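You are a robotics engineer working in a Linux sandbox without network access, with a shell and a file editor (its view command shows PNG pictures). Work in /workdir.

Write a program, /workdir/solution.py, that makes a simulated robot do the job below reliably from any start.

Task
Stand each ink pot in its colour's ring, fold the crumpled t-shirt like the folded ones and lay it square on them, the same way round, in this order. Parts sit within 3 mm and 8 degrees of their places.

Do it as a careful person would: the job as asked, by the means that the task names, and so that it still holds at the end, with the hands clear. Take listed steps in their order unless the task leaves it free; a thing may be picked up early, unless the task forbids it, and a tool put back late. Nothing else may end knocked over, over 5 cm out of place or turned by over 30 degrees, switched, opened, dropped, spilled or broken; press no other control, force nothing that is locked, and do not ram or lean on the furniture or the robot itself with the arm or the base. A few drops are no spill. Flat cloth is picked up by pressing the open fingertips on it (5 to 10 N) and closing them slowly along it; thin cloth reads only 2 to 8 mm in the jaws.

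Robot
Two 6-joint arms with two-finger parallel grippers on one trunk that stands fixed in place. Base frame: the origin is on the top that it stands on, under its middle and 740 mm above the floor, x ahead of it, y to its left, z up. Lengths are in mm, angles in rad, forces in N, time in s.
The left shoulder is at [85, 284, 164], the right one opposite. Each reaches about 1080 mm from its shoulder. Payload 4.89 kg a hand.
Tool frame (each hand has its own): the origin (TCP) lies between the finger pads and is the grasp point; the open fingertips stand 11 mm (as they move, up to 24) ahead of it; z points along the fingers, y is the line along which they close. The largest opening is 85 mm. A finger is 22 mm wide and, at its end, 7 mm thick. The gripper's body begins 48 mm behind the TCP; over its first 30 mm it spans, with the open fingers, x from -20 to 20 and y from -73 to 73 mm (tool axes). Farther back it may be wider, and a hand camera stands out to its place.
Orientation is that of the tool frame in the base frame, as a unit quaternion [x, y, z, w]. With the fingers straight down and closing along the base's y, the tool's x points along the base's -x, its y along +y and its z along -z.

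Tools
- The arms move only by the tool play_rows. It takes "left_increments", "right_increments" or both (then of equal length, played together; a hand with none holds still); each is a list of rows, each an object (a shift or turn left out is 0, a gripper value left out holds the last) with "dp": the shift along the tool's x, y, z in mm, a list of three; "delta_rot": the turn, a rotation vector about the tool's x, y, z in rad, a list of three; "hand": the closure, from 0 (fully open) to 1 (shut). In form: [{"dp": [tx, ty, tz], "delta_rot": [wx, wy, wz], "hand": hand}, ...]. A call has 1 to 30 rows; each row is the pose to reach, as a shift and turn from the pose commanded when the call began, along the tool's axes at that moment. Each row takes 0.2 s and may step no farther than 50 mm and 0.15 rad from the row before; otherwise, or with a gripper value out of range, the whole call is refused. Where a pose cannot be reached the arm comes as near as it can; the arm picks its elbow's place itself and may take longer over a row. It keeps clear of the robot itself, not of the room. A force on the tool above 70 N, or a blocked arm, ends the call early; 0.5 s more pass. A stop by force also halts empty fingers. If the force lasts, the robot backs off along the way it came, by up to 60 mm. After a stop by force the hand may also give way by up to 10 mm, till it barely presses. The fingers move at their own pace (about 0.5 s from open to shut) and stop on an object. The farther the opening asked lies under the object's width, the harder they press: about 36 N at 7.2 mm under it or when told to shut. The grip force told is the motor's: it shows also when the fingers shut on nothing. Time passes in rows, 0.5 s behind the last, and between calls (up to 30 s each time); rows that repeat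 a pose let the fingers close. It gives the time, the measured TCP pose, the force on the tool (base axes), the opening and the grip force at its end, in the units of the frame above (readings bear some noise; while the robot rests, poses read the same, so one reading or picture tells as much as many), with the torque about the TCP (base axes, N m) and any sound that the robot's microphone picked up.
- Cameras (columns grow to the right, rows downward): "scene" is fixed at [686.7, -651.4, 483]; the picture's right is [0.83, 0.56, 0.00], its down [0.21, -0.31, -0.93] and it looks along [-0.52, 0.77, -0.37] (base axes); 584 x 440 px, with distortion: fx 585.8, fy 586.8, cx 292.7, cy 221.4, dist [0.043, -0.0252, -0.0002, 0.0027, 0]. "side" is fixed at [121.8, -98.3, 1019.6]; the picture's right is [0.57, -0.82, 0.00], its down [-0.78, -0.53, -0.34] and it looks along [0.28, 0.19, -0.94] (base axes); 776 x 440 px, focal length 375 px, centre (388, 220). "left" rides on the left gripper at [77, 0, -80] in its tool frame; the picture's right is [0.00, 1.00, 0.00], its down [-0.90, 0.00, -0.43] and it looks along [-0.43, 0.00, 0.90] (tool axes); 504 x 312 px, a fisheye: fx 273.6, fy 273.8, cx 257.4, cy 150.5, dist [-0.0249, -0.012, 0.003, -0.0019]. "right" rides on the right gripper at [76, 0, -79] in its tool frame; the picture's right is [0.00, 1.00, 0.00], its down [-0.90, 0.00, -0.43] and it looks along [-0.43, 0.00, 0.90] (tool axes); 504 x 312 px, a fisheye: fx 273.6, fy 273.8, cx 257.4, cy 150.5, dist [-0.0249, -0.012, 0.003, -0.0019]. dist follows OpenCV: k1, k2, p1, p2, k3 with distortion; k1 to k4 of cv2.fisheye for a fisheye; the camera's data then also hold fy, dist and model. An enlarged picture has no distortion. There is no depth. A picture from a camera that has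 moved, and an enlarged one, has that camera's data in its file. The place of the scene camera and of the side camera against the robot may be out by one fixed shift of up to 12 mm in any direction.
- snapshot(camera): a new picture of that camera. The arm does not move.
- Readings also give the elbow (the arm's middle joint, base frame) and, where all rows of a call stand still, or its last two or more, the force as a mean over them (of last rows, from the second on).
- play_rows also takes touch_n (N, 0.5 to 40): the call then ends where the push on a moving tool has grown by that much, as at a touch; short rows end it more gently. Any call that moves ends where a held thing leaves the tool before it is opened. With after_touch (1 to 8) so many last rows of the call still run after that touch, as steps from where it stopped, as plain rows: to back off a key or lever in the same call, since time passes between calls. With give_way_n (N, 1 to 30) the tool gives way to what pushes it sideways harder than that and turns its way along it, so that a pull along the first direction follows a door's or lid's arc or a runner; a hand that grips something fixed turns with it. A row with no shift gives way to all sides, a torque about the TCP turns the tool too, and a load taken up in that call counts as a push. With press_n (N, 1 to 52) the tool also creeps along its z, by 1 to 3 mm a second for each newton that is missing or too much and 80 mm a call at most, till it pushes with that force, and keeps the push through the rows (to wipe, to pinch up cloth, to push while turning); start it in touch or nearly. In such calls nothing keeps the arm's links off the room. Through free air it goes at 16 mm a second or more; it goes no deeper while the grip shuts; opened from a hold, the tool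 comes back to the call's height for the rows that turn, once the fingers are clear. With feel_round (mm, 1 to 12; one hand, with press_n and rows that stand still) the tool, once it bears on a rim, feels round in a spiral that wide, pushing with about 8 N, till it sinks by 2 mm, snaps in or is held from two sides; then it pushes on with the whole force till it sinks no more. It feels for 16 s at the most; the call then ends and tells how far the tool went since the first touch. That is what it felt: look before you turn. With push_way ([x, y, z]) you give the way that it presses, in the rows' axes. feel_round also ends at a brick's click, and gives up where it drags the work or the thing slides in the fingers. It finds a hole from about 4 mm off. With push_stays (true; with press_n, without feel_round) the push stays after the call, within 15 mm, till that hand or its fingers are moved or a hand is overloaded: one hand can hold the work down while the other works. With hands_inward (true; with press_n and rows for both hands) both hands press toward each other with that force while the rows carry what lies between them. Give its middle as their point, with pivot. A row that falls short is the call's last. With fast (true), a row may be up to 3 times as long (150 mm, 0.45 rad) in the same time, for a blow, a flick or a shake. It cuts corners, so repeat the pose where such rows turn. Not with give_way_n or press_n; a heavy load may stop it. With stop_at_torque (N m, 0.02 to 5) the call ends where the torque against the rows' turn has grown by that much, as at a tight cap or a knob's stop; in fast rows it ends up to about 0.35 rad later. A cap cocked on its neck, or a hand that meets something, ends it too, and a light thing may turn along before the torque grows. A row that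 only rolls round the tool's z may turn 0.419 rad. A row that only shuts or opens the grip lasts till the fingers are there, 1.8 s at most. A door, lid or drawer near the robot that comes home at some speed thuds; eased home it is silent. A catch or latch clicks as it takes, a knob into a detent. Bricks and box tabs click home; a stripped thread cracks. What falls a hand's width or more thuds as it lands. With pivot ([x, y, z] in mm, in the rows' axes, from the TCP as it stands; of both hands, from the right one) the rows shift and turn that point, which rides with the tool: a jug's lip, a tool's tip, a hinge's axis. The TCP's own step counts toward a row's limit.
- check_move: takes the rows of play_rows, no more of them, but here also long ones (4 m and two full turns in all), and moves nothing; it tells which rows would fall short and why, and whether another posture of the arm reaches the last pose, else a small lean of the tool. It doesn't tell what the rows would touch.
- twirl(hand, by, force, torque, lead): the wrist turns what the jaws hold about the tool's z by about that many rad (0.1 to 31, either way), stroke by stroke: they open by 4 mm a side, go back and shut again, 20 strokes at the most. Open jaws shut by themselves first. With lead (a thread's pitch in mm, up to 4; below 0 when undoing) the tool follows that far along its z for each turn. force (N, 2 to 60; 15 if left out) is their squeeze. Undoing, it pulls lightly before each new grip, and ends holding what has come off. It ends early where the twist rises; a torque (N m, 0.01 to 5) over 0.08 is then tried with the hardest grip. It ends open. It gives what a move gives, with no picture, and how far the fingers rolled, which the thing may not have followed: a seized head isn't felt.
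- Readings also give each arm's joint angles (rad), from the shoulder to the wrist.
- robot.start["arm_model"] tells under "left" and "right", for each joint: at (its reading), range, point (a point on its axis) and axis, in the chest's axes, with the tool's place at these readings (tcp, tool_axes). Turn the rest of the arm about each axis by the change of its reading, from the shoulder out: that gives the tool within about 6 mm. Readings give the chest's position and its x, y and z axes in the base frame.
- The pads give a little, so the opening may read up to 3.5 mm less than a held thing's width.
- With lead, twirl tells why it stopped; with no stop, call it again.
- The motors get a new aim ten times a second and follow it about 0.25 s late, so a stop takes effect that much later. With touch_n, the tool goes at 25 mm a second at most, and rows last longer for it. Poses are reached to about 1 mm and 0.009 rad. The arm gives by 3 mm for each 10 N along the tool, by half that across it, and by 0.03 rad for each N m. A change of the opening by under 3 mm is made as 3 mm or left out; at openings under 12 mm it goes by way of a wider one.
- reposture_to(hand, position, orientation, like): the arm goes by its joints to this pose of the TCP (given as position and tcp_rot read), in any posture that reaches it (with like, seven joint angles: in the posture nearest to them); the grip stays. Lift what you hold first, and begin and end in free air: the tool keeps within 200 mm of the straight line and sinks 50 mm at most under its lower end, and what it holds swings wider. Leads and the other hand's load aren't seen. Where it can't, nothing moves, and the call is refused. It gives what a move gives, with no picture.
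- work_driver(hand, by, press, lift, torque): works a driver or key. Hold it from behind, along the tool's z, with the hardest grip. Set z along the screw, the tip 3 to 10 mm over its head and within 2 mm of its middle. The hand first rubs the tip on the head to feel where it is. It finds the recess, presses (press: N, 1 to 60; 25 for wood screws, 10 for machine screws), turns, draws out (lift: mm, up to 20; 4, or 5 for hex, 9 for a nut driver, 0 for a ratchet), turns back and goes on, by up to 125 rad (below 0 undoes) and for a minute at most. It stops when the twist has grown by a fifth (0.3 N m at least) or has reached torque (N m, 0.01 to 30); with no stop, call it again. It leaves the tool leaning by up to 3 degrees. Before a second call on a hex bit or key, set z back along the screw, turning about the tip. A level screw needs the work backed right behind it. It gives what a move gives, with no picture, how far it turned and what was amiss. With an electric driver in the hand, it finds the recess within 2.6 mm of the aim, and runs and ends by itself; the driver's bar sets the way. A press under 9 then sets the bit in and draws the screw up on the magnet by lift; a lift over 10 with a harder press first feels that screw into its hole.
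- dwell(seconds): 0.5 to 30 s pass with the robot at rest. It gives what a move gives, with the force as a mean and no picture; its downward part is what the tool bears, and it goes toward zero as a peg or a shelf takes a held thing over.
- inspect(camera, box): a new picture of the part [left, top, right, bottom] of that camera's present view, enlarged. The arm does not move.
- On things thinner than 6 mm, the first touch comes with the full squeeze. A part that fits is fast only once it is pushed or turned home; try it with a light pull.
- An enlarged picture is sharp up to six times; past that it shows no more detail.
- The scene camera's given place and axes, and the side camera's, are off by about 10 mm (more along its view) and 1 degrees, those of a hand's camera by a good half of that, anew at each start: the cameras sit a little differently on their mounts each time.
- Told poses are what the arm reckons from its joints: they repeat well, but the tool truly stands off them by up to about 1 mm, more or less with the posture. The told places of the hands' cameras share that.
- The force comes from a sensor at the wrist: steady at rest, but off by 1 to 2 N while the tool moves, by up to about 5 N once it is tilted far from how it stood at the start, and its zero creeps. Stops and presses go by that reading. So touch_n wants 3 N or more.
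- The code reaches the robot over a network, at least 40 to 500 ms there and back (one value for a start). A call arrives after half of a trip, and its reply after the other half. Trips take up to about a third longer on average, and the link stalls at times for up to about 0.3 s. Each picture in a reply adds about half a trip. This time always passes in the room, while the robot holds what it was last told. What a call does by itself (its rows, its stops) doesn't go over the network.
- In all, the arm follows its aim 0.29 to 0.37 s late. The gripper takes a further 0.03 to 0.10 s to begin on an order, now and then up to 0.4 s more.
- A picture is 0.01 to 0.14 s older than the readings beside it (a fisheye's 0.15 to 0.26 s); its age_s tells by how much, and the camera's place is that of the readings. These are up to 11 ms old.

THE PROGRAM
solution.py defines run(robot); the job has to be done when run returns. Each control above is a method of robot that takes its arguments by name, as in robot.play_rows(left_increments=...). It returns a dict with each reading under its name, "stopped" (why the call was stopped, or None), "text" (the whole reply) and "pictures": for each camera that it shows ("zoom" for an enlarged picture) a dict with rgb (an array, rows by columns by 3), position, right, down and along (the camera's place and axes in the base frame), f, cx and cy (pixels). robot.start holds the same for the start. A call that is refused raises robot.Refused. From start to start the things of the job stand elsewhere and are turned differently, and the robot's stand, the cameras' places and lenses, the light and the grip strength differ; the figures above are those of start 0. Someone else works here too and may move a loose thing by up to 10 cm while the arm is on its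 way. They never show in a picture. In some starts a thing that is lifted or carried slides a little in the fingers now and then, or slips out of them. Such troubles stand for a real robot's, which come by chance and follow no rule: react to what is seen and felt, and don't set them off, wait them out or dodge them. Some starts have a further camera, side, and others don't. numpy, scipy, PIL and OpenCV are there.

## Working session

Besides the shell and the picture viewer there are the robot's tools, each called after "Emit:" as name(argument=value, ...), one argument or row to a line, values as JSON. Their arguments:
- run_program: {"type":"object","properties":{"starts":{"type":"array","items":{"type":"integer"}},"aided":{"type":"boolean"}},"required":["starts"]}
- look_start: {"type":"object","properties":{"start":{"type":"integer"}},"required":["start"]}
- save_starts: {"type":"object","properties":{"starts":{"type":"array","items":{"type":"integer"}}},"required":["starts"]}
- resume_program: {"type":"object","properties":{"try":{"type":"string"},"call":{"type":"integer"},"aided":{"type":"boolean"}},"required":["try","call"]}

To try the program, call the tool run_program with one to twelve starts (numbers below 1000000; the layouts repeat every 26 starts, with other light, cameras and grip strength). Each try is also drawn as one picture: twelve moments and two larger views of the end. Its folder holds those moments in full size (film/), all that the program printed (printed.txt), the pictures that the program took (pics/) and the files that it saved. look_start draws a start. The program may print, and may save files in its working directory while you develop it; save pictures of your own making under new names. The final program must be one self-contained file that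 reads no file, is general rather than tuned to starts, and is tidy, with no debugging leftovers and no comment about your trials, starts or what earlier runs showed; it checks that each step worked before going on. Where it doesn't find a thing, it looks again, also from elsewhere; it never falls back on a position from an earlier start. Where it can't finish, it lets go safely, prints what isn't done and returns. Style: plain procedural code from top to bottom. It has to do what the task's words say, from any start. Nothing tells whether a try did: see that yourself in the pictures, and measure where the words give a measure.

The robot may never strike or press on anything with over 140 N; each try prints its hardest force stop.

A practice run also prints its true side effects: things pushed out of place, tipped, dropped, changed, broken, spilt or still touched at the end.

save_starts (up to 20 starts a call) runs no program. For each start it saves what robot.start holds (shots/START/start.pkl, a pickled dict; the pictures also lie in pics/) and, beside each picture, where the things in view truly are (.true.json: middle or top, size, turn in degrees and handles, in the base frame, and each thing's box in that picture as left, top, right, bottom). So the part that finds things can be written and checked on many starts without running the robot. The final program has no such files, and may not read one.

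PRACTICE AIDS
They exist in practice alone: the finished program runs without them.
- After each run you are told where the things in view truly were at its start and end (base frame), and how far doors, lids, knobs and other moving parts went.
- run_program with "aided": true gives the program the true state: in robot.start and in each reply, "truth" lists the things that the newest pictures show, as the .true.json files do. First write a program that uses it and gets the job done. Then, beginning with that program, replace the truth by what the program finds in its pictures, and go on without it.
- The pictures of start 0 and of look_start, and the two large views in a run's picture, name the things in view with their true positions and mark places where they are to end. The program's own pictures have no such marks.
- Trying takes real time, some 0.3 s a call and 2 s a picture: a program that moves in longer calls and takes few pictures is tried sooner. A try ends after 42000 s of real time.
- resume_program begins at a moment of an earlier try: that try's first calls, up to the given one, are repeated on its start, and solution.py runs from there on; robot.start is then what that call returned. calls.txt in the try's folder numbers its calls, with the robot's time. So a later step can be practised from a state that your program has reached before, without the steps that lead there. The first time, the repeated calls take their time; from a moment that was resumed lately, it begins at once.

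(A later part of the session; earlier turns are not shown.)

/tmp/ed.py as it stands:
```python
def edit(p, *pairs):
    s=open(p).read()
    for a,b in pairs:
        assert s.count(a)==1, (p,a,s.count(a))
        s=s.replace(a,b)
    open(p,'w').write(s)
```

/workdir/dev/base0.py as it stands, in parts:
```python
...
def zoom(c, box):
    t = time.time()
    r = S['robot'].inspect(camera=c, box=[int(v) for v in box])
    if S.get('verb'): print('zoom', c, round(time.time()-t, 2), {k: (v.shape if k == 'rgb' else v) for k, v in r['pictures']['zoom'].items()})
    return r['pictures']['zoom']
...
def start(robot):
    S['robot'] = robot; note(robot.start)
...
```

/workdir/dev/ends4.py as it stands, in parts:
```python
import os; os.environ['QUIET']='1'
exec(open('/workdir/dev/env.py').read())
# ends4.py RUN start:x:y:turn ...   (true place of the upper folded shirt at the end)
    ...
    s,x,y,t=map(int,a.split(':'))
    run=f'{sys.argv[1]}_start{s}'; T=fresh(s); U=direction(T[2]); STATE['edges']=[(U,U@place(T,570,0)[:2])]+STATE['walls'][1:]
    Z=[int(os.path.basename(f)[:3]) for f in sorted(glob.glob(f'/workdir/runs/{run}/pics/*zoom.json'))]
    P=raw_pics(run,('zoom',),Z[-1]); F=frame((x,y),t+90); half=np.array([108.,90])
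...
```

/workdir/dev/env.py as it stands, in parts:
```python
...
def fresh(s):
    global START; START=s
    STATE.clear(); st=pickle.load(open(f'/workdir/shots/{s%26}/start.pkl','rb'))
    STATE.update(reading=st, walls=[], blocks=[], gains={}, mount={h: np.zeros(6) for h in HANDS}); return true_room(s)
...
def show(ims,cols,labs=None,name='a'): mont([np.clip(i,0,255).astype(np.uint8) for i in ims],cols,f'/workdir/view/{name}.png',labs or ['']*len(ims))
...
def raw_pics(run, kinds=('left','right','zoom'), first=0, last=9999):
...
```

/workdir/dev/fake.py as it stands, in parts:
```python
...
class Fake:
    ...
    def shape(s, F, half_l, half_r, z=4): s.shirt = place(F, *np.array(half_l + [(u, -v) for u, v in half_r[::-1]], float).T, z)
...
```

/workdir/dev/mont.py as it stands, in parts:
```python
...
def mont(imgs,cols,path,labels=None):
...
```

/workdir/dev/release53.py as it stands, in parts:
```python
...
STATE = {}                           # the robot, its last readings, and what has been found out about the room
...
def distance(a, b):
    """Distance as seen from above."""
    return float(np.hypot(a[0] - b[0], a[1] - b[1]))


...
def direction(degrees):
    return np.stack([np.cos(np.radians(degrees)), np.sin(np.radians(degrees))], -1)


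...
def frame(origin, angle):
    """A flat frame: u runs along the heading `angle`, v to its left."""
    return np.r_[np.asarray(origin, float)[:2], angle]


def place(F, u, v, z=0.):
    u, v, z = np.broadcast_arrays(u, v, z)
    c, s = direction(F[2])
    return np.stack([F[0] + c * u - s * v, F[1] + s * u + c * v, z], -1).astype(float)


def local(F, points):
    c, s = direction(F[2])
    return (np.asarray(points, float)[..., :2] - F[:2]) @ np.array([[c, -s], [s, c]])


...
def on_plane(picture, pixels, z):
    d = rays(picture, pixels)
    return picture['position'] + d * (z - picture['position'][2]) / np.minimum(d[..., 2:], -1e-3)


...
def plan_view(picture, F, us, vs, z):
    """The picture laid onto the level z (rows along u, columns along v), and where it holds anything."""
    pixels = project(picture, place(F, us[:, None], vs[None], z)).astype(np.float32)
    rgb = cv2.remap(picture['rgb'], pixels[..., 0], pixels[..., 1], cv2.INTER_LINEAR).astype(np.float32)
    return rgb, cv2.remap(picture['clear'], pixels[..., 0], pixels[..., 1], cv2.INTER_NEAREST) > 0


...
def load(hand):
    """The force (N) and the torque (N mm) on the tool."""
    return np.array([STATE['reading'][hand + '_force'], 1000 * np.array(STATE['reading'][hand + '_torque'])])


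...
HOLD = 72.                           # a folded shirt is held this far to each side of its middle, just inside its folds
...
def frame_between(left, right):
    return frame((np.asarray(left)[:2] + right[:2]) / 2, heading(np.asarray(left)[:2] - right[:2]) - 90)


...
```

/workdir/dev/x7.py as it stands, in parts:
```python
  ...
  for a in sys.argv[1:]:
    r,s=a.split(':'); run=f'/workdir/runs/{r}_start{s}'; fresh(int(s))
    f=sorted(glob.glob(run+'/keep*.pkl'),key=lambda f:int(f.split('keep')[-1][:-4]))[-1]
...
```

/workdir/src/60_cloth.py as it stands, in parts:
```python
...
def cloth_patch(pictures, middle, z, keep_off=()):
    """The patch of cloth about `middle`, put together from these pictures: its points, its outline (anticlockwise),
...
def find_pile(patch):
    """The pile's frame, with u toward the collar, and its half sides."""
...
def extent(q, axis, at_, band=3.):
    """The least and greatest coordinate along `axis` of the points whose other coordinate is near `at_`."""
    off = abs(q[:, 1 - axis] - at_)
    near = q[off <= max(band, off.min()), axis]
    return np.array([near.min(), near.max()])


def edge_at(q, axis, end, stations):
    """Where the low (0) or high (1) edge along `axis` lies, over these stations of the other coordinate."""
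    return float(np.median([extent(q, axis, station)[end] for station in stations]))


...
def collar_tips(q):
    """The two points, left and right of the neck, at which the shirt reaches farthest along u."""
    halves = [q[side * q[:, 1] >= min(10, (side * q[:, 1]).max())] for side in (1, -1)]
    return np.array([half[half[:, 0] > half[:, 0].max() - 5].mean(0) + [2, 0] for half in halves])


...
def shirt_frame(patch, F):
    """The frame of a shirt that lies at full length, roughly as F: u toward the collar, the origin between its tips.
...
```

View /workdir/view/b.png

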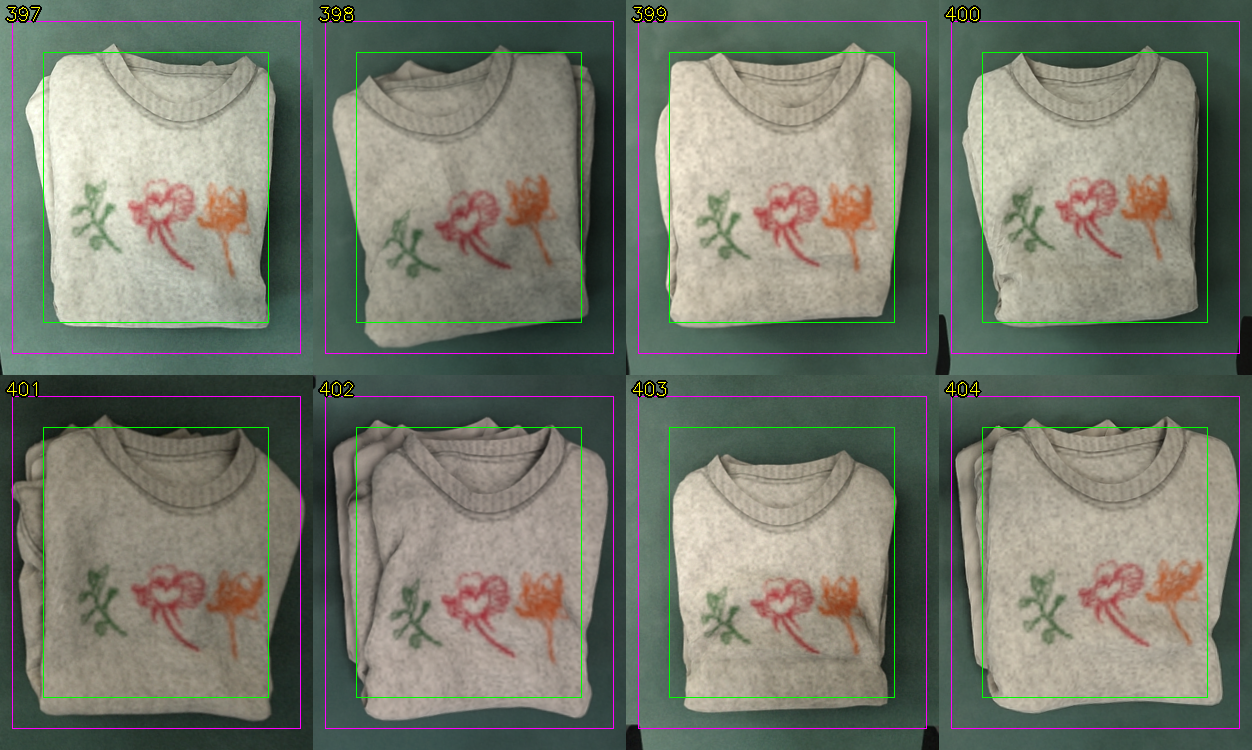

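View /workdir/runs/053_start401/film.png

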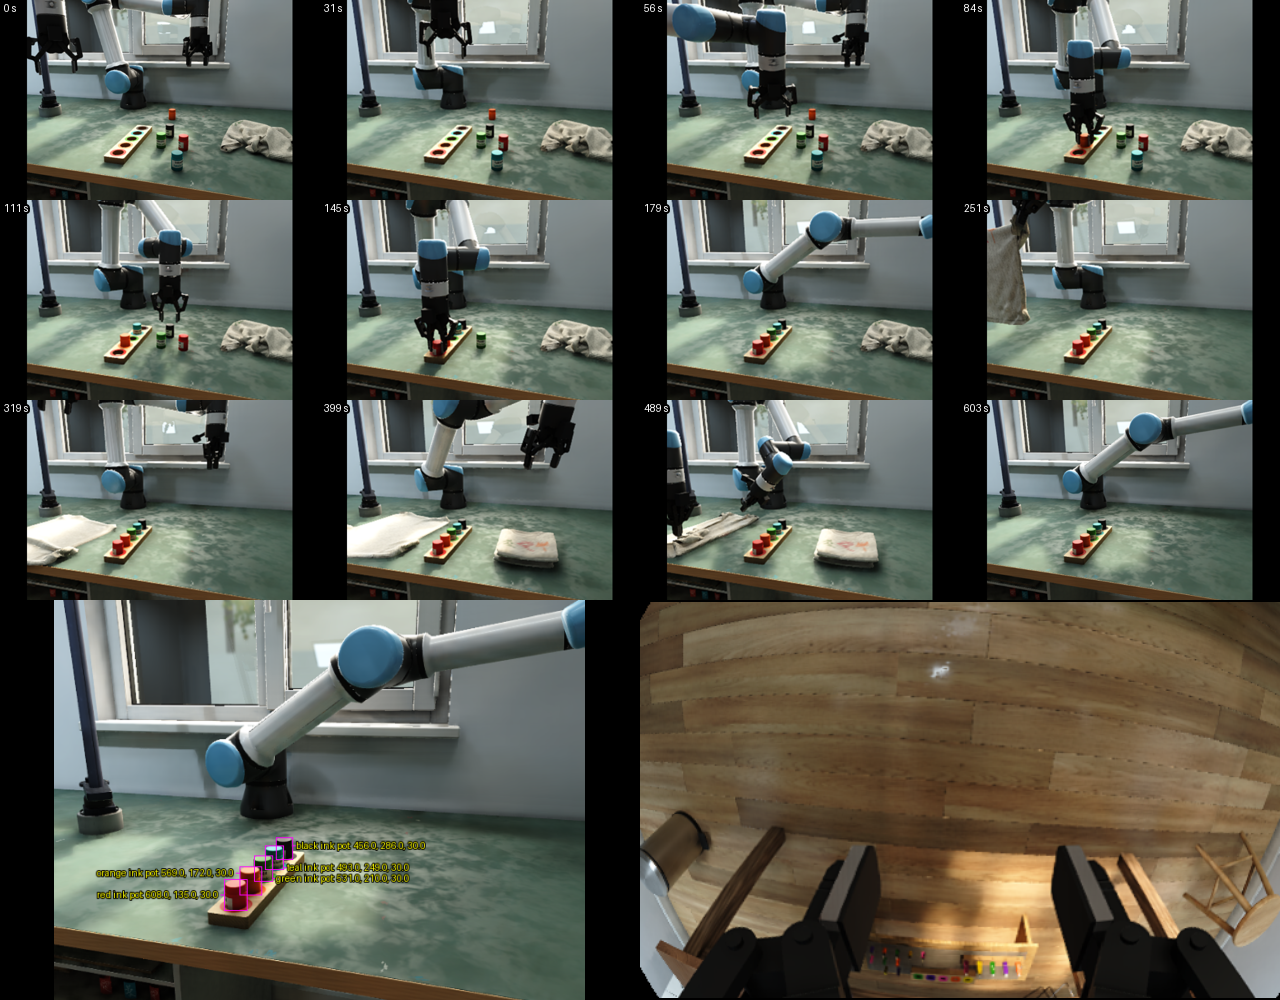

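```bash
cd /workdir; cat src/75_pile.py; cat dev/env.py | head -60; ls runs/053_start401/pics | grep zoom.png | tr '\n' ' '; ls runs/053_start402/pics | grep zoom.png | tr '\n' ' '; ls runs/053_start404/pics | grep zoom.png | tr '\n' ' '; sed -n 56,95p src/60_cloth.py
```

```text
# ---------------------------------------------------------------- the pile; one that only one hand can reach is drawn near and pushed back

PILE_TOP = 42.
DRAW_AT = 45.                        # the pile is drawn along by a press this far inside its leading edge


def look_at_pile(near):
    """The pile's frame and half sides. It and the rack are then kept clear of."""
    tag('pile')  # DEV
    for attempt in range(3):
        patch = look_at_cloth(near, outward('left', near) + 45 * attempt, 165 + 50 * attempt, PILE_TOP - 4, keep_off=[])
        near, half = find_pile(patch)
        if patch['area'] > 0.88 * 4 * half.prod() and patch['plain'] > 0.9:
            STATE['pile'], STATE['blocks'] = near, [(STATE['rack'], RACK_HALF, POT_TOP + SEAT), (near, half, PILE_TOP)]
            return near, half
    raise GiveUp('the pile is not to be seen clearly')


def facing(pile, spot):
    """The pile's frame, turned by quarter turns till u points most nearly to this spot."""
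    return frame(pile, pile[2] + 90 * np.round(wrap(heading(spot[:2] - pile[:2]) - pile[2]) / 90))


def berth_of(pile, half):
    """Where both hands can lay the shirt on the pile: at its own place, or straight on from there toward the robot, short of the rack."""
    lane = facing(pile, FOOT[far_hand(pile)])
    for u in np.arange(0, 800, 5) if far_reach(pile) > 1150 else ():
        if far_reach(place(lane, u, 0)) < 1040 or outside(place(lane, u + half[1], 0), STATE['rack'], RACK_HALF) < 95:
            return frame(place(lane, u, 0), pile[2])
    return pile


def stroke(start, end):
    """Frames along the first of as many equal strokes as it takes to get from one frame to the other."""
    return np.linspace(start, start + (end - start) / np.ceil(distance(start, end) / 340), 6)


def sliding(frames, u, z, turns, pitches):
    """A hand, and its poses with the fingertips at (u, 0, z) in each of these frames, leaning along u as little as the arm allows."""
    hand, options = other_hand(far_hand(frames[0])), []
    STATE['blocks'] = STATE['blocks'][:1]
    for turn in turns:
        for flip, sign in ((0, 1), (180, -1)):
            for pitch in pitches:
                poses = [tip_pose(place(F, u, 0, z), down(F[2] + turn + flip, sign * pitch)) for F in frames]
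                room = room_alone(hand, *zip(*poses, raised(poses[0], 70), raised(poses[-1], 70))).min()
                options.append((crowding(room) + abs(turn) / 5 + 2 * abs(pitch - pitches[0]), room, poses))
    cost, room, poses = min(options, key=lambda option: option[0])
    log('sliding', hand, cost, room, [np.r_[p, 57 * R[:, 2], 57 * R[2, 0]] for p, R in (poses[0], poses[-1])])  # DEV
    if room < TIGHT:
        raise GiveUp('the pile is out of reach')
    return hand, poses


def fetch_pile(pile, half, berth):
    """Press the shut fingertips on the pile, ahead of its middle so that it trails straight, and draw it to its berth."""
    for _ in range(5):
        tag('fetch')  # DEV
        away = heading(pile[:2] - berth[:2])
        frames = stroke(frame(pile, away), frame(berth, away))
        hand, poses = sliding(frames, DRAW_AT - half[1], PILE_TOP, (0, 15, -15, 30, -30), (35, 42, 48, 54))
        travel_alone(hand, raised(poses[0], 50), opening=0)
        if move({hand: [raised(poses[0], -14)]}, 14, touch_n=5):
            press = {'press_n': 8, 'push_way': (-pose(hand)[1][2]).tolist()}
            play({hand: [pose(hand)] * 10}, **press)
            p, R = pose(hand)
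            move({hand: [(p - at(8 * direction(away), 0), R), (p + poses[-1][0] - poses[0][0], R)]}, [3, 12], **press)
            pile = frame(pile[:2] + (pose(hand)[0] - p)[:2], pile[2])
        move({hand: [raised(pose(hand), 70)]})
        pile, half = look_at_pile(pile)
        log('FETCHED', pile, 'for', berth); dev_piles()  # DEV
        if local(frame(berth, away), pile)[0] < 30:
            return pile, half
    raise GiveUp('the pile could not be drawn within reach of both hands')


def see_stack(near):
    """The frame of the pile with the shirt on it, to within quarter turns."""
    pile, half = find_pile(look_at_cloth(near, near[2], 190, PILE_TOP + 4, keep_off=[]))
    if half[0] > 160:
        raise GiveUp('the pile is not to be seen clearly, and may not be back in its place')
    return pile


def push_pile_back(pile, half, home):
    """Push the pile back to its place with both fingertips against the foot of its near side."""
    for _ in range(5):
        tag('return')  # DEV
        if distance(pile, home) < 25:
            return
        start = facing(pile, home)
        frames = stroke(start, frame(home, start[2] + wrap(4 * (home[2] - start[2])) / 4))
        hand, poses = sliding(np.vstack([frame(place(start, -25, 0), start[2]), frames]), -half[1] - 12, 2, (0,), (35, 28, 42, 48))
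        poses = [(p + 13 * R[:, 2], R) for p, R in poses]                     # open fingers are shorter than shut ones
        travel_alone(hand, raised(poses[0], 80), opening=OPENING)
        if not move({hand: poses[:1]}, 14, touch_n=5):
            move({hand: poses[1:]}, [7] + [14] * 5)
            pile = frame(pile[:2] + (pose(hand)[0] - poses[1][0])[:2], frames[-1, 2])
        p, R = pose(hand)
        back = p - at(20 * direction(frames[-1, 2]), 0)
        move({hand: [(back + 3 * UP, R), (back + 90 * UP, R)]}, 25)
        pile = see_stack(pile)
        log('RETURNED', pile, 'for', home); dev_piles()  # DEV
    if distance(pile, home) > 45:
        raise GiveUp('the pile could not be pushed back to its place')
"exec this: loads src + devlib into the caller's globals, logs to stdout"
import os,sys,glob,pickle
os.makedirs('/tmp/e_start0',exist_ok=True); os.chdir('/tmp/e_start0')
for f in sorted(glob.glob('/workdir/src/[0-9]*.py'))+['/workdir/dev/devlib.py']: exec(compile(open(f).read(),f,'exec'))
sys.path.insert(0,'/workdir/dev'); from mont import mont
def log(*a):
    if not os.environ.get('QUIET'): print(*[fmt(x) for x in a])
def fresh(s):
    global START; START=s
    STATE.clear(); st=pickle.load(open(f'/workdir/shots/{s%26}/start.pkl','rb'))
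    STATE.update(reading=st, walls=[], blocks=[], gains={}, mount={h: np.zeros(6) for h in HANDS}); return true_room(s)
def pics(pattern):
    return [pickle.load(open(f,'rb'))+(f,) for f in sorted(glob.glob('/workdir/runs/'+pattern))]
def show(ims,cols,labs=None,name='a'): mont([np.clip(i,0,255).astype(np.uint8) for i in ims],cols,f'/workdir/view/{name}.png',labs or ['']*len(ims))
np.set_printoptions(precision=1,suppress=True,linewidth=170)
import json
def raw_pics(run, kinds=('left','right','zoom'), first=0, last=9999):
    "pictures of a release run, as take() gives them (mount ignored)"
    out={}; hand='left'; a=np.radians(25.5); M=np.array([[0,1,0],[-np.cos(a),0,-np.sin(a)],[-np.sin(a),0,np.cos(a)]]); lastpos={}
    for f in sorted(glob.glob(f'/workdir/runs/{run}/pics/*.json')):
        n,kind=os.path.basename(f)[:-5].split('_'); n=int(n)
        if n==0 or kind not in ('left','right','zoom'): continue
        p={k:(np.array(v) if isinstance(v,list) else v) for k,v in json.load(open(f)).items()}
        if not (n<=3 or first<=n<=last and kind in kinds): continue
        p['rgb']=cv2.imread(f[:-5]+'.png')[:,:,::-1].copy()
        if kind!='zoom':
            hand=kind; R=Rotation.from_matrix(np.c_[p['right'],p['down'],p['along']]@M).as_matrix(); p['tool']=(p['position']-R@[76.5,0,-79.5],R); p['hand']=hand
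            o=other_hand(hand); STATE['reading']=dict(STATE['reading'])
            for h,(q,r) in ((hand,p['tool']),(o,rest_pose(o))): STATE['reading'].update({h+'_position':q,h+'_tcp_rot':Rotation.from_matrix(r).as_quat()})
            p['clear']=finger_mask(p,85)&arm_mask(p)
        else: p['hand']=os.environ.get('ZH','left'); p['clear']=np.ones(p['rgb'].shape[:2],np.uint8)
        out[n]=balanced(p)
    return out
097_zoom.png 099_zoom.png 109_zoom.png 122_zoom.png 134_zoom.png 145_zoom.png 157_zoom.png 160_zoom.png 168_zoom.png 176_zoom.png 184_zoom.png 193_zoom.png 202_zoom.png 204_zoom.png 211_zoom.png 220_zoom.png 232_zoom.png 242_zoom.png 248_zoom.png 104_zoom.png 106_zoom.png 117_zoom.png 130_zoom.png 142_zoom.png 154_zoom.png 165_zoom.png 168_zoom.png 176_zoom.png 184_zoom.png 192_zoom.png 201_zoom.png 210_zoom.png 212_zoom.png 219_zoom.png 229_zoom.png 243_zoom.png 253_zoom.png 260_zoom.png 097_zoom.png 099_zoom.png 109_zoom.png 125_zoom.png 137_zoom.png 148_zoom.png 160_zoom.png 162_zoom.png 170_zoom.png 178_zoom.png 187_zoom.png 196_zoom.png 206_zoom.png 208_zoom.png 216_zoom.png 226_zoom.png 239_zoom.png 248_zoom.png 255_zoom.png 

def find_pile(patch):
    """The pile's frame, with u toward the collar, and its half sides."""
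    middle, sides, angle = cv2.minAreaRect(patch['outline'].astype(np.float32))
    F, half = frame(middle, angle + 90 * (sides[1] > sides[0])), np.array([max(sides), min(sides)]) / 2
    q = local(F, patch['points'])
    # The neck is scooped out of the collar end, and the print lies toward the other.
    scoops = [(side * q[abs(abs(q[:, 1]) - 55) < 15, 0]).max() - (side * q[abs(q[:, 1]) < 15, 0]).max() for side in (1, -1)]
    printed = (patch['vivid'] > 0.35) & (abs(q) < half - 20).all(1)
    votes = (scoops[0] - scoops[1]) / 8 - (q[printed, 0].mean() / 25 if printed.sum() > 100 else 0)
    log('pile', F, 2 * half, 'scoops', scoops, 'votes x10', 10 * votes)  # DEV
    return frame(F, F[2] + 180 * (votes < 0)), half


def print_area(patch):
    """How much of the print on the shirt's front shows, in square mm."""
    return (patch['vivid'] > 0.35).sum() * PIXEL ** 2


def look_at_cloth(middle, axis, radius, z=4., keep_off=None, hands=HANDS):
    """Look down on the cloth within `radius` of a place, from further sides while part of its outline is hidden. Returns its patch."""
    height, lead = max(2.15 * radius, 380), 8
    views = [(*viewpoint(hand, middle, axis + turn, height, lead), hand) for hand in hands for turn in (0, 90, 180, 270)]
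    views = [(cost + 12 * (hand != 'left') + abs(wrap(heading(-view[1][:, 0]) - outward(hand, middle))) / 15, view, hand) for cost, view, hand in views]
    pictures, patch = [], None
    for cost, view, hand in sorted(views, key=lambda option: option[0])[:3]:
        if cost > 130 or patch is not None and patch['plain'] > 0.97:
            break
        travel_alone(hand, view, opening=OPENING)
        lens = STATE['robot'].start['pictures'][hand]
        box = box_about(hand, (lens['cx'], lens['cy'] - lens['f'] * np.radians(lead)), 1.1 * lens['f'] * np.arctan(radius / height))
        pictures.append(take(hand, None if pictures else box))
        patch = cloth_patch(pictures, middle, z, [block[:2] for block in STATE['blocks']] if keep_off is None else keep_off)
        log('look', hand, cost, patch and (patch['area'] / 100, 100 * patch['plain'])); true_shirt(); dev_outline(pictures[0], patch, z)  # DEV
    if patch is None:
        raise GiveUp('the cloth is not to be seen')
    return dict(patch, picture=pictures[0])
```

```bash
cd /workdir; python3 - <<'E'
import json,glob,cv2,sys,numpy as np
sys.path.insert(0,'dev'); from mont import mont
for f in sorted(glob.glob('shots/0/pics/*.true.json'))[:4]:
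    d=json.load(open(f))
    for t in (d if isinstance(d,list) else d.get('things',d)):
        if 'folded' in str(t): print(f,str(t)[:260])
ims=[];labs=[]
for s,sl in ((401,slice(-11,-2)),(402,slice(-11,-2)),(404,slice(-11,-2))):
    for f in sorted(glob.glob(f'runs/053_start{s}/pics/*zoom.png'))[sl]:
        n=f.split('/')[-1][:3]
        im=cv2.imread(f)[:,:,::-1]; ims.append(cv2.resize(im,(330,int(330*im.shape[0]/im.shape[1])),interpolation=cv2.INTER_AREA)); labs.append(f'{s} {n}')
keep=[i for i in range(len(ims)) if i%9 in (1,2,3,5,6)]
mont([ims[i] for i in keep],5,'view/a.png',[labs[i] for i in keep])
E
```

```text
(no output)
```

View /workdir/view/a.png

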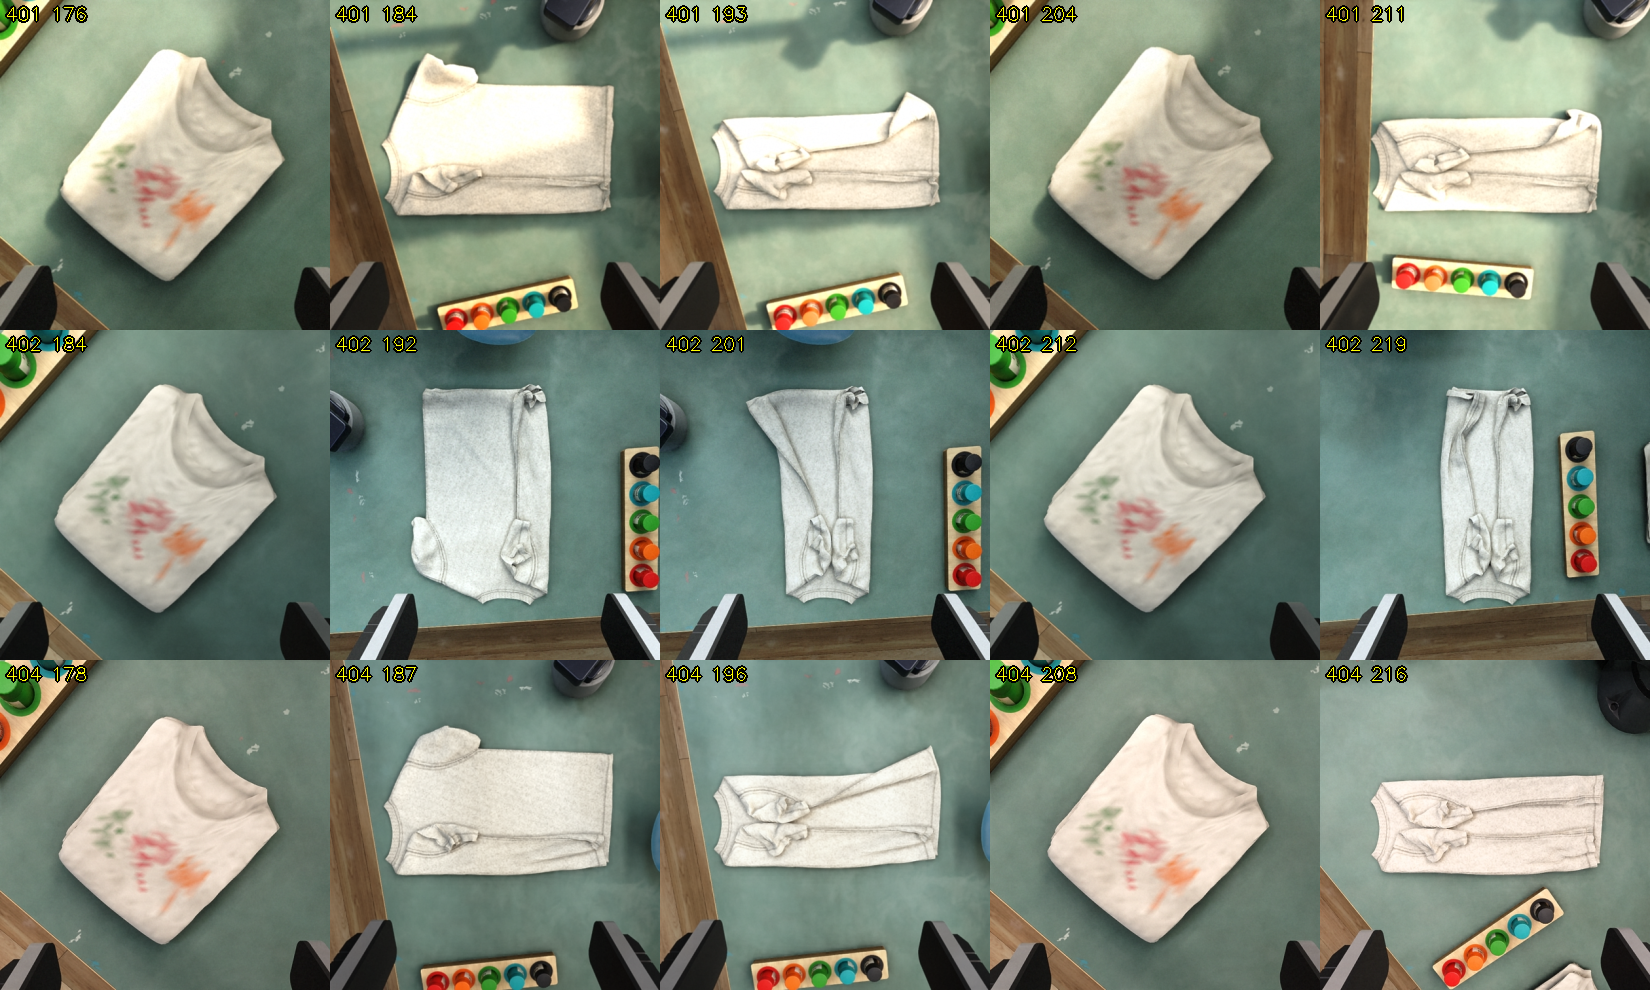

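```bash
cd /workdir; cat > dev/ends5.py <<'E'
import os; os.environ['QUIET']='1'
exec(open('/workdir/dev/env.py').read())
# ends5.py RUN start[:pile zoom:end zoom] ...  the packet against the bare pile, both seen from the same place
ims=[];labs=[]
for a in sys.argv[2:]:
    s=int(a.split(':')[0])
    run=f'{sys.argv[1]}_start{s}'; T=fresh(s); U=direction(T[2]); STATE['edges']=[(U,U@place(T,570,0)[:2])]+STATE['walls'][1:]
    Z=[int(os.path.basename(f)[:3]) for f in sorted(glob.glob(f'/workdir/runs/{run}/pics/*zoom.json'))]
    P=raw_pics(run,('zoom',),Z[-8]); Z=Z[-8:]
    aim={n:on_plane(P[n],[P[n]['cx'],P[n]['cy']],40)[:2] for n in Z}
    pairs=[(b,e) for e in Z for b in Z if 2<=Z.index(e)-Z.index(b)<=4 and distance(aim[b],aim[e])<45 and P[b]['position'][2]<480 and P[e]['position'][2]<480]
    b,e=map(int,a.split(':')[1:]) if ':' in a else pairs[-1]
    B=cloth_patch([P[b]],aim[b],38); F,half=find_pile(B)
    p=P[e]; A=cloth_patch([p],F,56); q=local(F,A['points'])
    us=np.arange(-150,150,.8); vs=np.arange(-125,125,.8); im,_=plan_view(p,F,us[::-1],vs[::-1],56); im=np.ascontiguousarray(im)
    for g,c in ((0,(0,255,0)),(25,(255,0,255))): cv2.rectangle(im,(int((125-half[1]-g)/.8),int((150-half[0]-g)/.8)),(int((125+half[1]+g)/.8),int((150+half[0]+g)/.8)),c)
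    print(s,b,e,'pile',2*half,'beyond its edges: far %.0f collar %.0f sides %.0f %.0f'%(-q[:,0].min()-half[0],q[:,0].max()-half[0],-q[:,1].min()-half[1],q[:,1].max()-half[1]),'size',np.round(cv2.minAreaRect(A['outline'].astype(np.float32))[1]))
    ims.append(im); labs.append(str(s))
show(ims,4 if len(ims)<9 else 5,labs,'b')
E
export OMP_NUM_THREADS=1; python3 dev/ends5.py 053 397 398 399 400 401:204:232 402:212:243 403 404:208:239
```

```text
397 150 173 pile [219. 183.] beyond its edges: far -1 collar 6 sides 4 12 size [198. 224.]
398 153 179 pile [221.2 185.2] beyond its edges: far 14 collar 4 sides 9 16 size [226. 212.]
Traceback (most recent call last):
  File "/workdir/dev/ends5.py", line 12, in <module>
    b,e=map(int,a.split(':')[1:]) if ':' in a else pairs[-1]
                                                   ~~~~~^^^^
IndexError: list index out of range
```

View /workdir/view/b.png

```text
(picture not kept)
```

```bash
cd /workdir; for s in 399 400 403; do ls runs/053_start$s/pics | grep zoom.png | tail -7 | tr '\n' ' '; echo; done
python3 - <<'E'
exec(open('/tmp/ed.py').read())
edit('/workdir/dev/ends5.py',("distance(aim[b],aim[e])<45 and P[b]['position'][2]<480 and P[e]['position'][2]<480]","distance(aim[b],aim[e])<60 and max(P[b]['position'][2],P[e]['position'][2])<540] or [(Z[-3],Z[-1])]"))
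E
export OMP_NUM_THREADS=1; python3 dev/ends5.py 053 397 398 399 400 401:204:232 402:212:243 403 404:208:239
```

```text
115_zoom.png 127_zoom.png 140_zoom.png 152_zoom.png 154_zoom.png 164_zoom.png 177_zoom.png 
117_zoom.png 130_zoom.png 143_zoom.png 155_zoom.png 157_zoom.png 166_zoom.png 182_zoom.png 
153_zoom.png 167_zoom.png 177_zoom.png 186_zoom.png 188_zoom.png 197_zoom.png 211_zoom.png 
397 150 173 pile [219. 183.] beyond its edges: far -1 collar 6 sides 4 12 size [198. 224.]
398 153 179 pile [221.2 185.2] beyond its edges: far 14 collar 4 sides 9 16 size [226. 212.]
399 154 177 pile [217.8 180.8] beyond its edges: far -1 collar 10 sides 14 11 size [208. 219.]
400 157 182 pile [211.3 176.6] beyond its edges: far 5 collar 7 sides -4 17 size [219. 191.]
401 204 232 pile [226.8 188.2] beyond its edges: far 2 collar 8 sides 32 11 size [231. 234.]
402 212 243 pile [223.1 185.1] beyond its edges: far 12 collar -2 sides 13 8 size [206. 232.]
403 188 211 pile [207. 174.] beyond its edges: far 7 collar -4 sides -1 6 size [205. 180.]
404 208 239 pile [221.9 184.8] beyond its edges: far 3 collar 5 sides 20 2 size [207. 229.]
```

View /workdir/view/b.png

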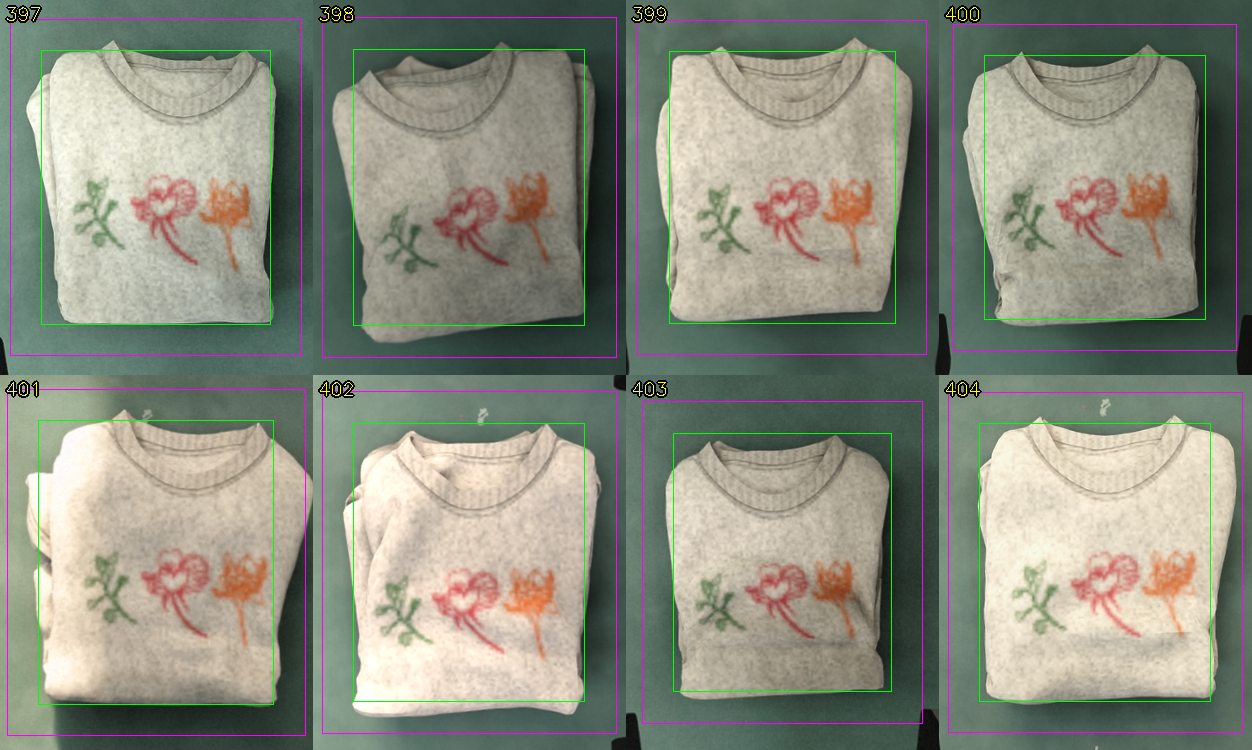

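```bash
cd /workdir; ls -d runs/042_* | tr '\n' ' '; cat > dev/x53.py <<'E'
import os; os.environ['QUIET']='1'
exec(open('/workdir/dev/env.py').read())
ims=[];labs=[]
jobs=[('053',s,None) for s in (397,398,399,400,403)]+[('053',401,(204,220,232)),('053',402,(212,229,243)),('053',404,(208,226,239))]
jobs+=[('042',int(d.split('start')[1]),None) for d in sorted(glob.glob('/workdir/runs/042_*'))]
def mid(q,u): return extent(q,1,u,6).mean()
for r,s,zs in jobs:
  try:
    run=f'{r}_start{s}'; T=fresh(s); U=direction(T[2]); STATE['edges']=[(U,U@place(T,570,0)[:2])]+STATE['walls'][1:]
    Z=[int(os.path.basename(f)[:3]) for f in sorted(glob.glob(f'/workdir/runs/{run}/pics/*zoom.json'))]
    b,k,e=zs or Z[-3:]
    P=raw_pics(run,('zoom',),b,e)
    aim={n:on_plane(P[n],[P[n]['cx'],P[n]['cy']],z)[:2] for n,z in ((b,40),(k,12),(e,40))}
    F,half=find_pile(cloth_patch([P[b]],aim[b],38))
    A=cloth_patch([P[e]],F,56); qe=local(F,A['points'])
    K=cloth_patch([P[k]],aim[k],12.)
    # the packet's frame: the crease is the straight short end
    c,sd,an=cv2.minAreaRect(K['outline'].astype(np.float32)); best=None
    for t in (0,90,180,270):
        G=frame(c,an+t); q=local(G,K['points']); 
        if np.ptp(q[:,0])<np.ptp(q[:,1])-12: continue
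        ed=np.array([extent(q,0,v)[0] for v in np.arange(-65,66,5)]); res=np.std(ed-np.polyval(np.polyfit(np.arange(len(ed)),ed,1),np.arange(len(ed))))
        if best is None or res<best[0]: best=(res,G)
    G=best[1]
    for _ in range(2):
        q=local(G,K['points']); m=extent(q,1,q[:,0].min()+40,20).mean()
        cr=[place(G,edge_at(q,0,0,m+sd_*np.arange(HOLD-25,HOLD+6,5)),m+sd_*HOLD) for sd_ in (1,-1)]; G=frame_between(*cr)
    q=local(G,K['points'])
    ce=np.degrees(np.arctan((edge_at(qe,0,0,np.arange(45,70,5))-edge_at(qe,0,0,-np.arange(45,70,5)))/110))
    tips=collar_tips(qe)
    print(s,'packet mids',np.array([mid(q,u) for u in (40,80,120,150,180)]),'widths',np.array([np.ptp(extent(q,1,u,6)) for u in (40,120,170)]),'| end mids',np.array([mid(qe,u-half[0]) for u in (30,80,120,150,180)]),'collar v %.0f crease %.1f'%(tips[:,1].mean(),ce))
    us=np.arange(-30,270,1.1); vs=np.arange(-135,135,1.1); im,_=plan_view(P[k],G,us[::-1],-vs[::-1],12); im=np.ascontiguousarray(im); cv2.line(im,(123,0),(123,300),(255,0,0))
    im2,_=plan_view(P[e],F,us[::-1]-half[0],vs[::-1],56); im2=np.ascontiguousarray(im2); cv2.line(im2,(123,0),(123,300),(255,0,0))
    ims+= [im,im2]; labs+=[str(s),'']
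  except Exception as x: print(s,'error',repr(x))
show(ims[:24],8,labs[:24],'b')
E
export OMP_NUM_THREADS=1; time python3 dev/x53.py
```

```text
runs/042_start289 runs/042_start291 runs/042_start292 runs/042_start294 runs/042_start295 runs/042_start296 runs/042_start303 runs/042_start305 runs/042_start306 runs/042_start310 397 packet mids [-0.3 -1.1 -2.8 -5.  -8.8] widths [181.9 172.3 169.1] | end mids [-5.8 -2.  -0.5  1.8  4. ] collar v -16 crease -0.8
398 packet mids [ 0.3 -2.  -4.3 -5.3 -6.4] widths [182.3 188.3 189.2] | end mids [-4.6 -1.9  2.   4.1  3.4] collar v 6 crease -8.4
399 packet mids [-0.1 -0.9 -0.9  0.7 -3.5] widths [184.5 181.  176.9] | end mids [ 2.6 -0.2  0.6 -0.6 -4.4] collar v -5 crease -4.0
400 packet mids [-0.6 -0.2 -0.6 -2.7 -5.1] widths [174.8 174.4 170.2] | end mids [-0.1  5.9  9.  10.8  8.8] collar v 8 crease -3.1
403 packet mids [ 0.2 -1.7 -1.9 -2.  -2.9] widths [165.4 164.8 165.7] | end mids [1.  3.2 5.5 4.  3.3] collar v 6 crease -3.9
401 packet mids [  0.2   0.1   0.4  -2.4 -12.1] widths [189.6 187.  209.7] | end mids [ -4.6  -3.1  -8.6  -9.7 -10.8] collar v -26 crease 0.8
402 packet mids [0.5 1.5 1.8 3.4 1. ] widths [180.4 171.3 168.9] | end mids [-1.  -1.6 -0.4 -0.5 -8.5] collar v -8 crease -3.6
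404 packet mids [ 0.  -0.3 -1.7 -3.2 -1.7] widths [189.4 182.5 174.1] | end mids [-4.9 -4.3 -8.4 -8.5 -9.7] collar v -10 crease -3.1
289 error ValueError('not enough values to unpack (expected 3, got 0)')
291 error ValueError('not enough values to unpack (expected 3, got 0)')
292 error ValueError('not enough values to unpack (expected 3, got 0)')
294 error ValueError('not enough values to unpack (expected 3, got 0)')
295 error ValueError('not enough values to unpack (expected 3, got 0)')
296 error ValueError('not enough values to unpack (expected 3, got 0)')
303 error ValueError('not enough values to unpack (expected 3, got 0)')
305 error ValueError('not enough values to unpack (expected 3, got 0)')
306 error ValueError('not enough values to unpack (expected 3, got 0)')
310 error ValueError('not enough values to unpack (expected 3, got 0)')
real	0m3.414s
user	0m3.251s
sys	0m0.191s
```

View /workdir/view/b.png

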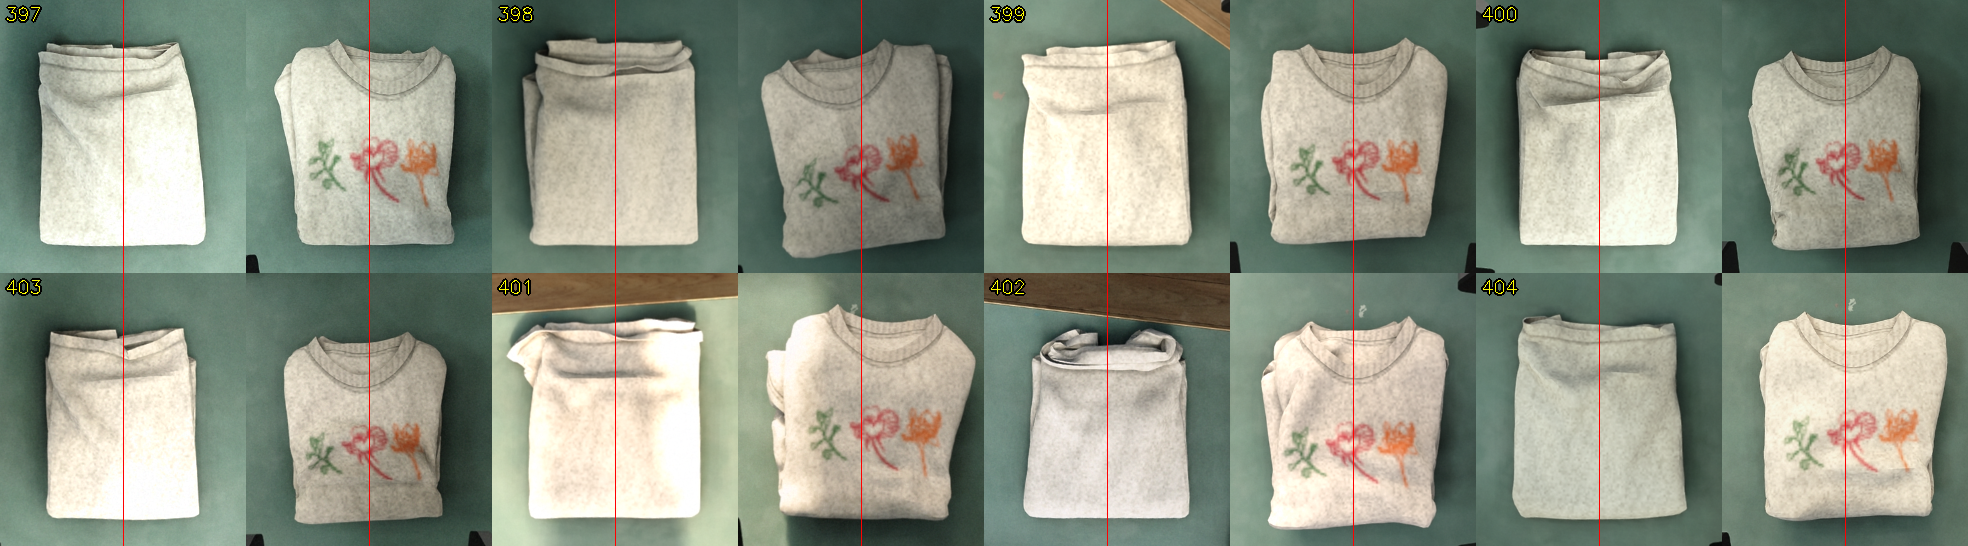

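```bash
cd /workdir; cat > dev/x54.py <<'E'
import os; os.environ['QUIET']='1'
exec(open('/workdir/dev/env.py').read())
ims=[];labs=[]
jobs=[('053',s,None) for s in (397,398,399,400,403)]+[('053',401,(202,204)),('053',402,(210,212)),('053',404,(206,208))]
for r,s,zs in jobs:
  try:
    run=f'{r}_start{s}'; T=fresh(s); U=direction(T[2]); STATE['edges']=[(U,U@place(T,570,0)[:2])]+STATE['walls'][1:]
    Z=[int(os.path.basename(f)[:3]) for f in sorted(glob.glob(f'/workdir/runs/{run}/pics/*zoom.json'))]
    k,b=zs or Z[-4:-2]
    P=raw_pics(run,('zoom',),k,b)
    aim={n:on_plane(P[n],[P[n]['cx'],P[n]['cy']],z)[:2] for n,z in ((b,40),(k,4))}
    _,half=find_pile(cloth_patch([P[b]],aim[b],38))
    K=cloth_patch([P[k]],aim[k],4.)
    c,sd,an=cv2.minAreaRect(K['outline'].astype(np.float32)); G=frame(c,an+90*(sd[1]>sd[0])); q=local(G,K['points'])
    sc=[(sg*q[abs(abs(q[:,1])-55)<15,0]).max()-(sg*q[abs(q[:,1])<15,0]).max() for sg in (1,-1)]
    w=[np.ptp(extent(q,1,sg*(np.ptp(q[:,0])/2-10))) for sg in (1,-1)]
    G=frame(G,G[2]+180*(w[0]>w[1])); F,hem=shirt_frame(K,G); q=local(F,K['points'])
    print(s,'line %.0f hem %.0f'%(half[1],hem),[np.array([(sg*q[(q[:,0]>a)&(q[:,0]<z),1]).max()-half[1] for a,z in ((-500,-350),(-350,-250),(-250,-150),(-150,0))]) for sg in (1,-1)])
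    us=np.arange(-460,20,1.5); vs=np.arange(-135,135,1.5); im,_=plan_view(P[k],F,us[::-1],vs[::-1],4); im=np.ascontiguousarray(im)
    for sg in (1,-1): x=int(90+sg*half[1]/1.5); cv2.line(im,(x,0),(x,400),(255,0,0))
    ims+= [im]; labs+=[str(s)]
  except Exception as x: print(s,'error',repr(x))
show(ims,8,labs,'b')
E
export OMP_NUM_THREADS=1; python3 dev/x54.py; grep -n "" runs/053_start401/calls.txt | sed -n 140,172p | cut -c1-200
```

```text
397 line 92 hem -444 [array([-6.5, -1.4, -1.6, -4.8]), array([-3.6, -3.6, -5.5, -7.9])]
398 line 93 hem -444 [array([-3.6, -3.3, -3.6, -6. ]), array([-3.6, -2.9, -3.1, -0.8])]
399 line 90 hem -437 [array([ 2.5, -1.2,  2.9,  2.4]), array([ 1.4,  1. , -1.1, -2.2])]
400 line 88 hem -431 [array([ 0.7,  2.4, -0.4, -0.6]), array([ 2.2,  1.7, -1.4, -0.5])]
403 line 87 hem -428 [array([-5. , -3.5, -2.5, -2.6]), array([-6. , -3.2, -3.6, -0.1])]
401 line 94 hem -443 [array([-1.5, -0.3, -1. , -3.7]), array([13. , -2.5, -2.7, -4.4])]
402 line 93 hem -415 [array([-12.5,  -3. ,  -2.1,  -3.5]), array([-14. ,  -2. ,  -2. ,  -5.6])]
404 line 92 hem -440 [array([-3.4,  3.2,  3.1, -1.9]), array([-0.1, -0.7, -1.8, -3.2])]
140:140 396.5 s play_rows
141:141 399.3 s play_rows
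142:142 399.6 s inspect
143:143 405.2 s play_rows
144:144 405.5 s snapshot
145:145 408.4 s play_rows
146:146 411.0 s play_rows
147:147 412.4 s play_rows
148:148 414.0 s play_rows
149:149 417.8 s play_rows
150:150 418.1 s inspect
151:151 423.6 s play_rows
152:152 424.0 s snapshot
153:153 426.8 s play_rows
154:154 429.8 s play_rows
155:155 431.2 s play_rows
156:156 432.8 s play_rows
157:157 436.6 s play_rows
158:158 436.9 s inspect
159:159 441.0 s play_rows
160:160 441.3 s snapshot
161:161 444.2 s play_rows
162:162 446.2 s play_rows
163:163 447.8 s play_rows
164:164 449.4 s play_rows
165:165 453.2 s play_rows
166:166 453.6 s inspect
167:167 458.9 s play_rows
168:168 459.3 s inspect
169:169 489.0 s play_rows
170:170 489.4 s snapshot
171:171 493.0 s play_rows
172:172 494.2 s play_rows
```

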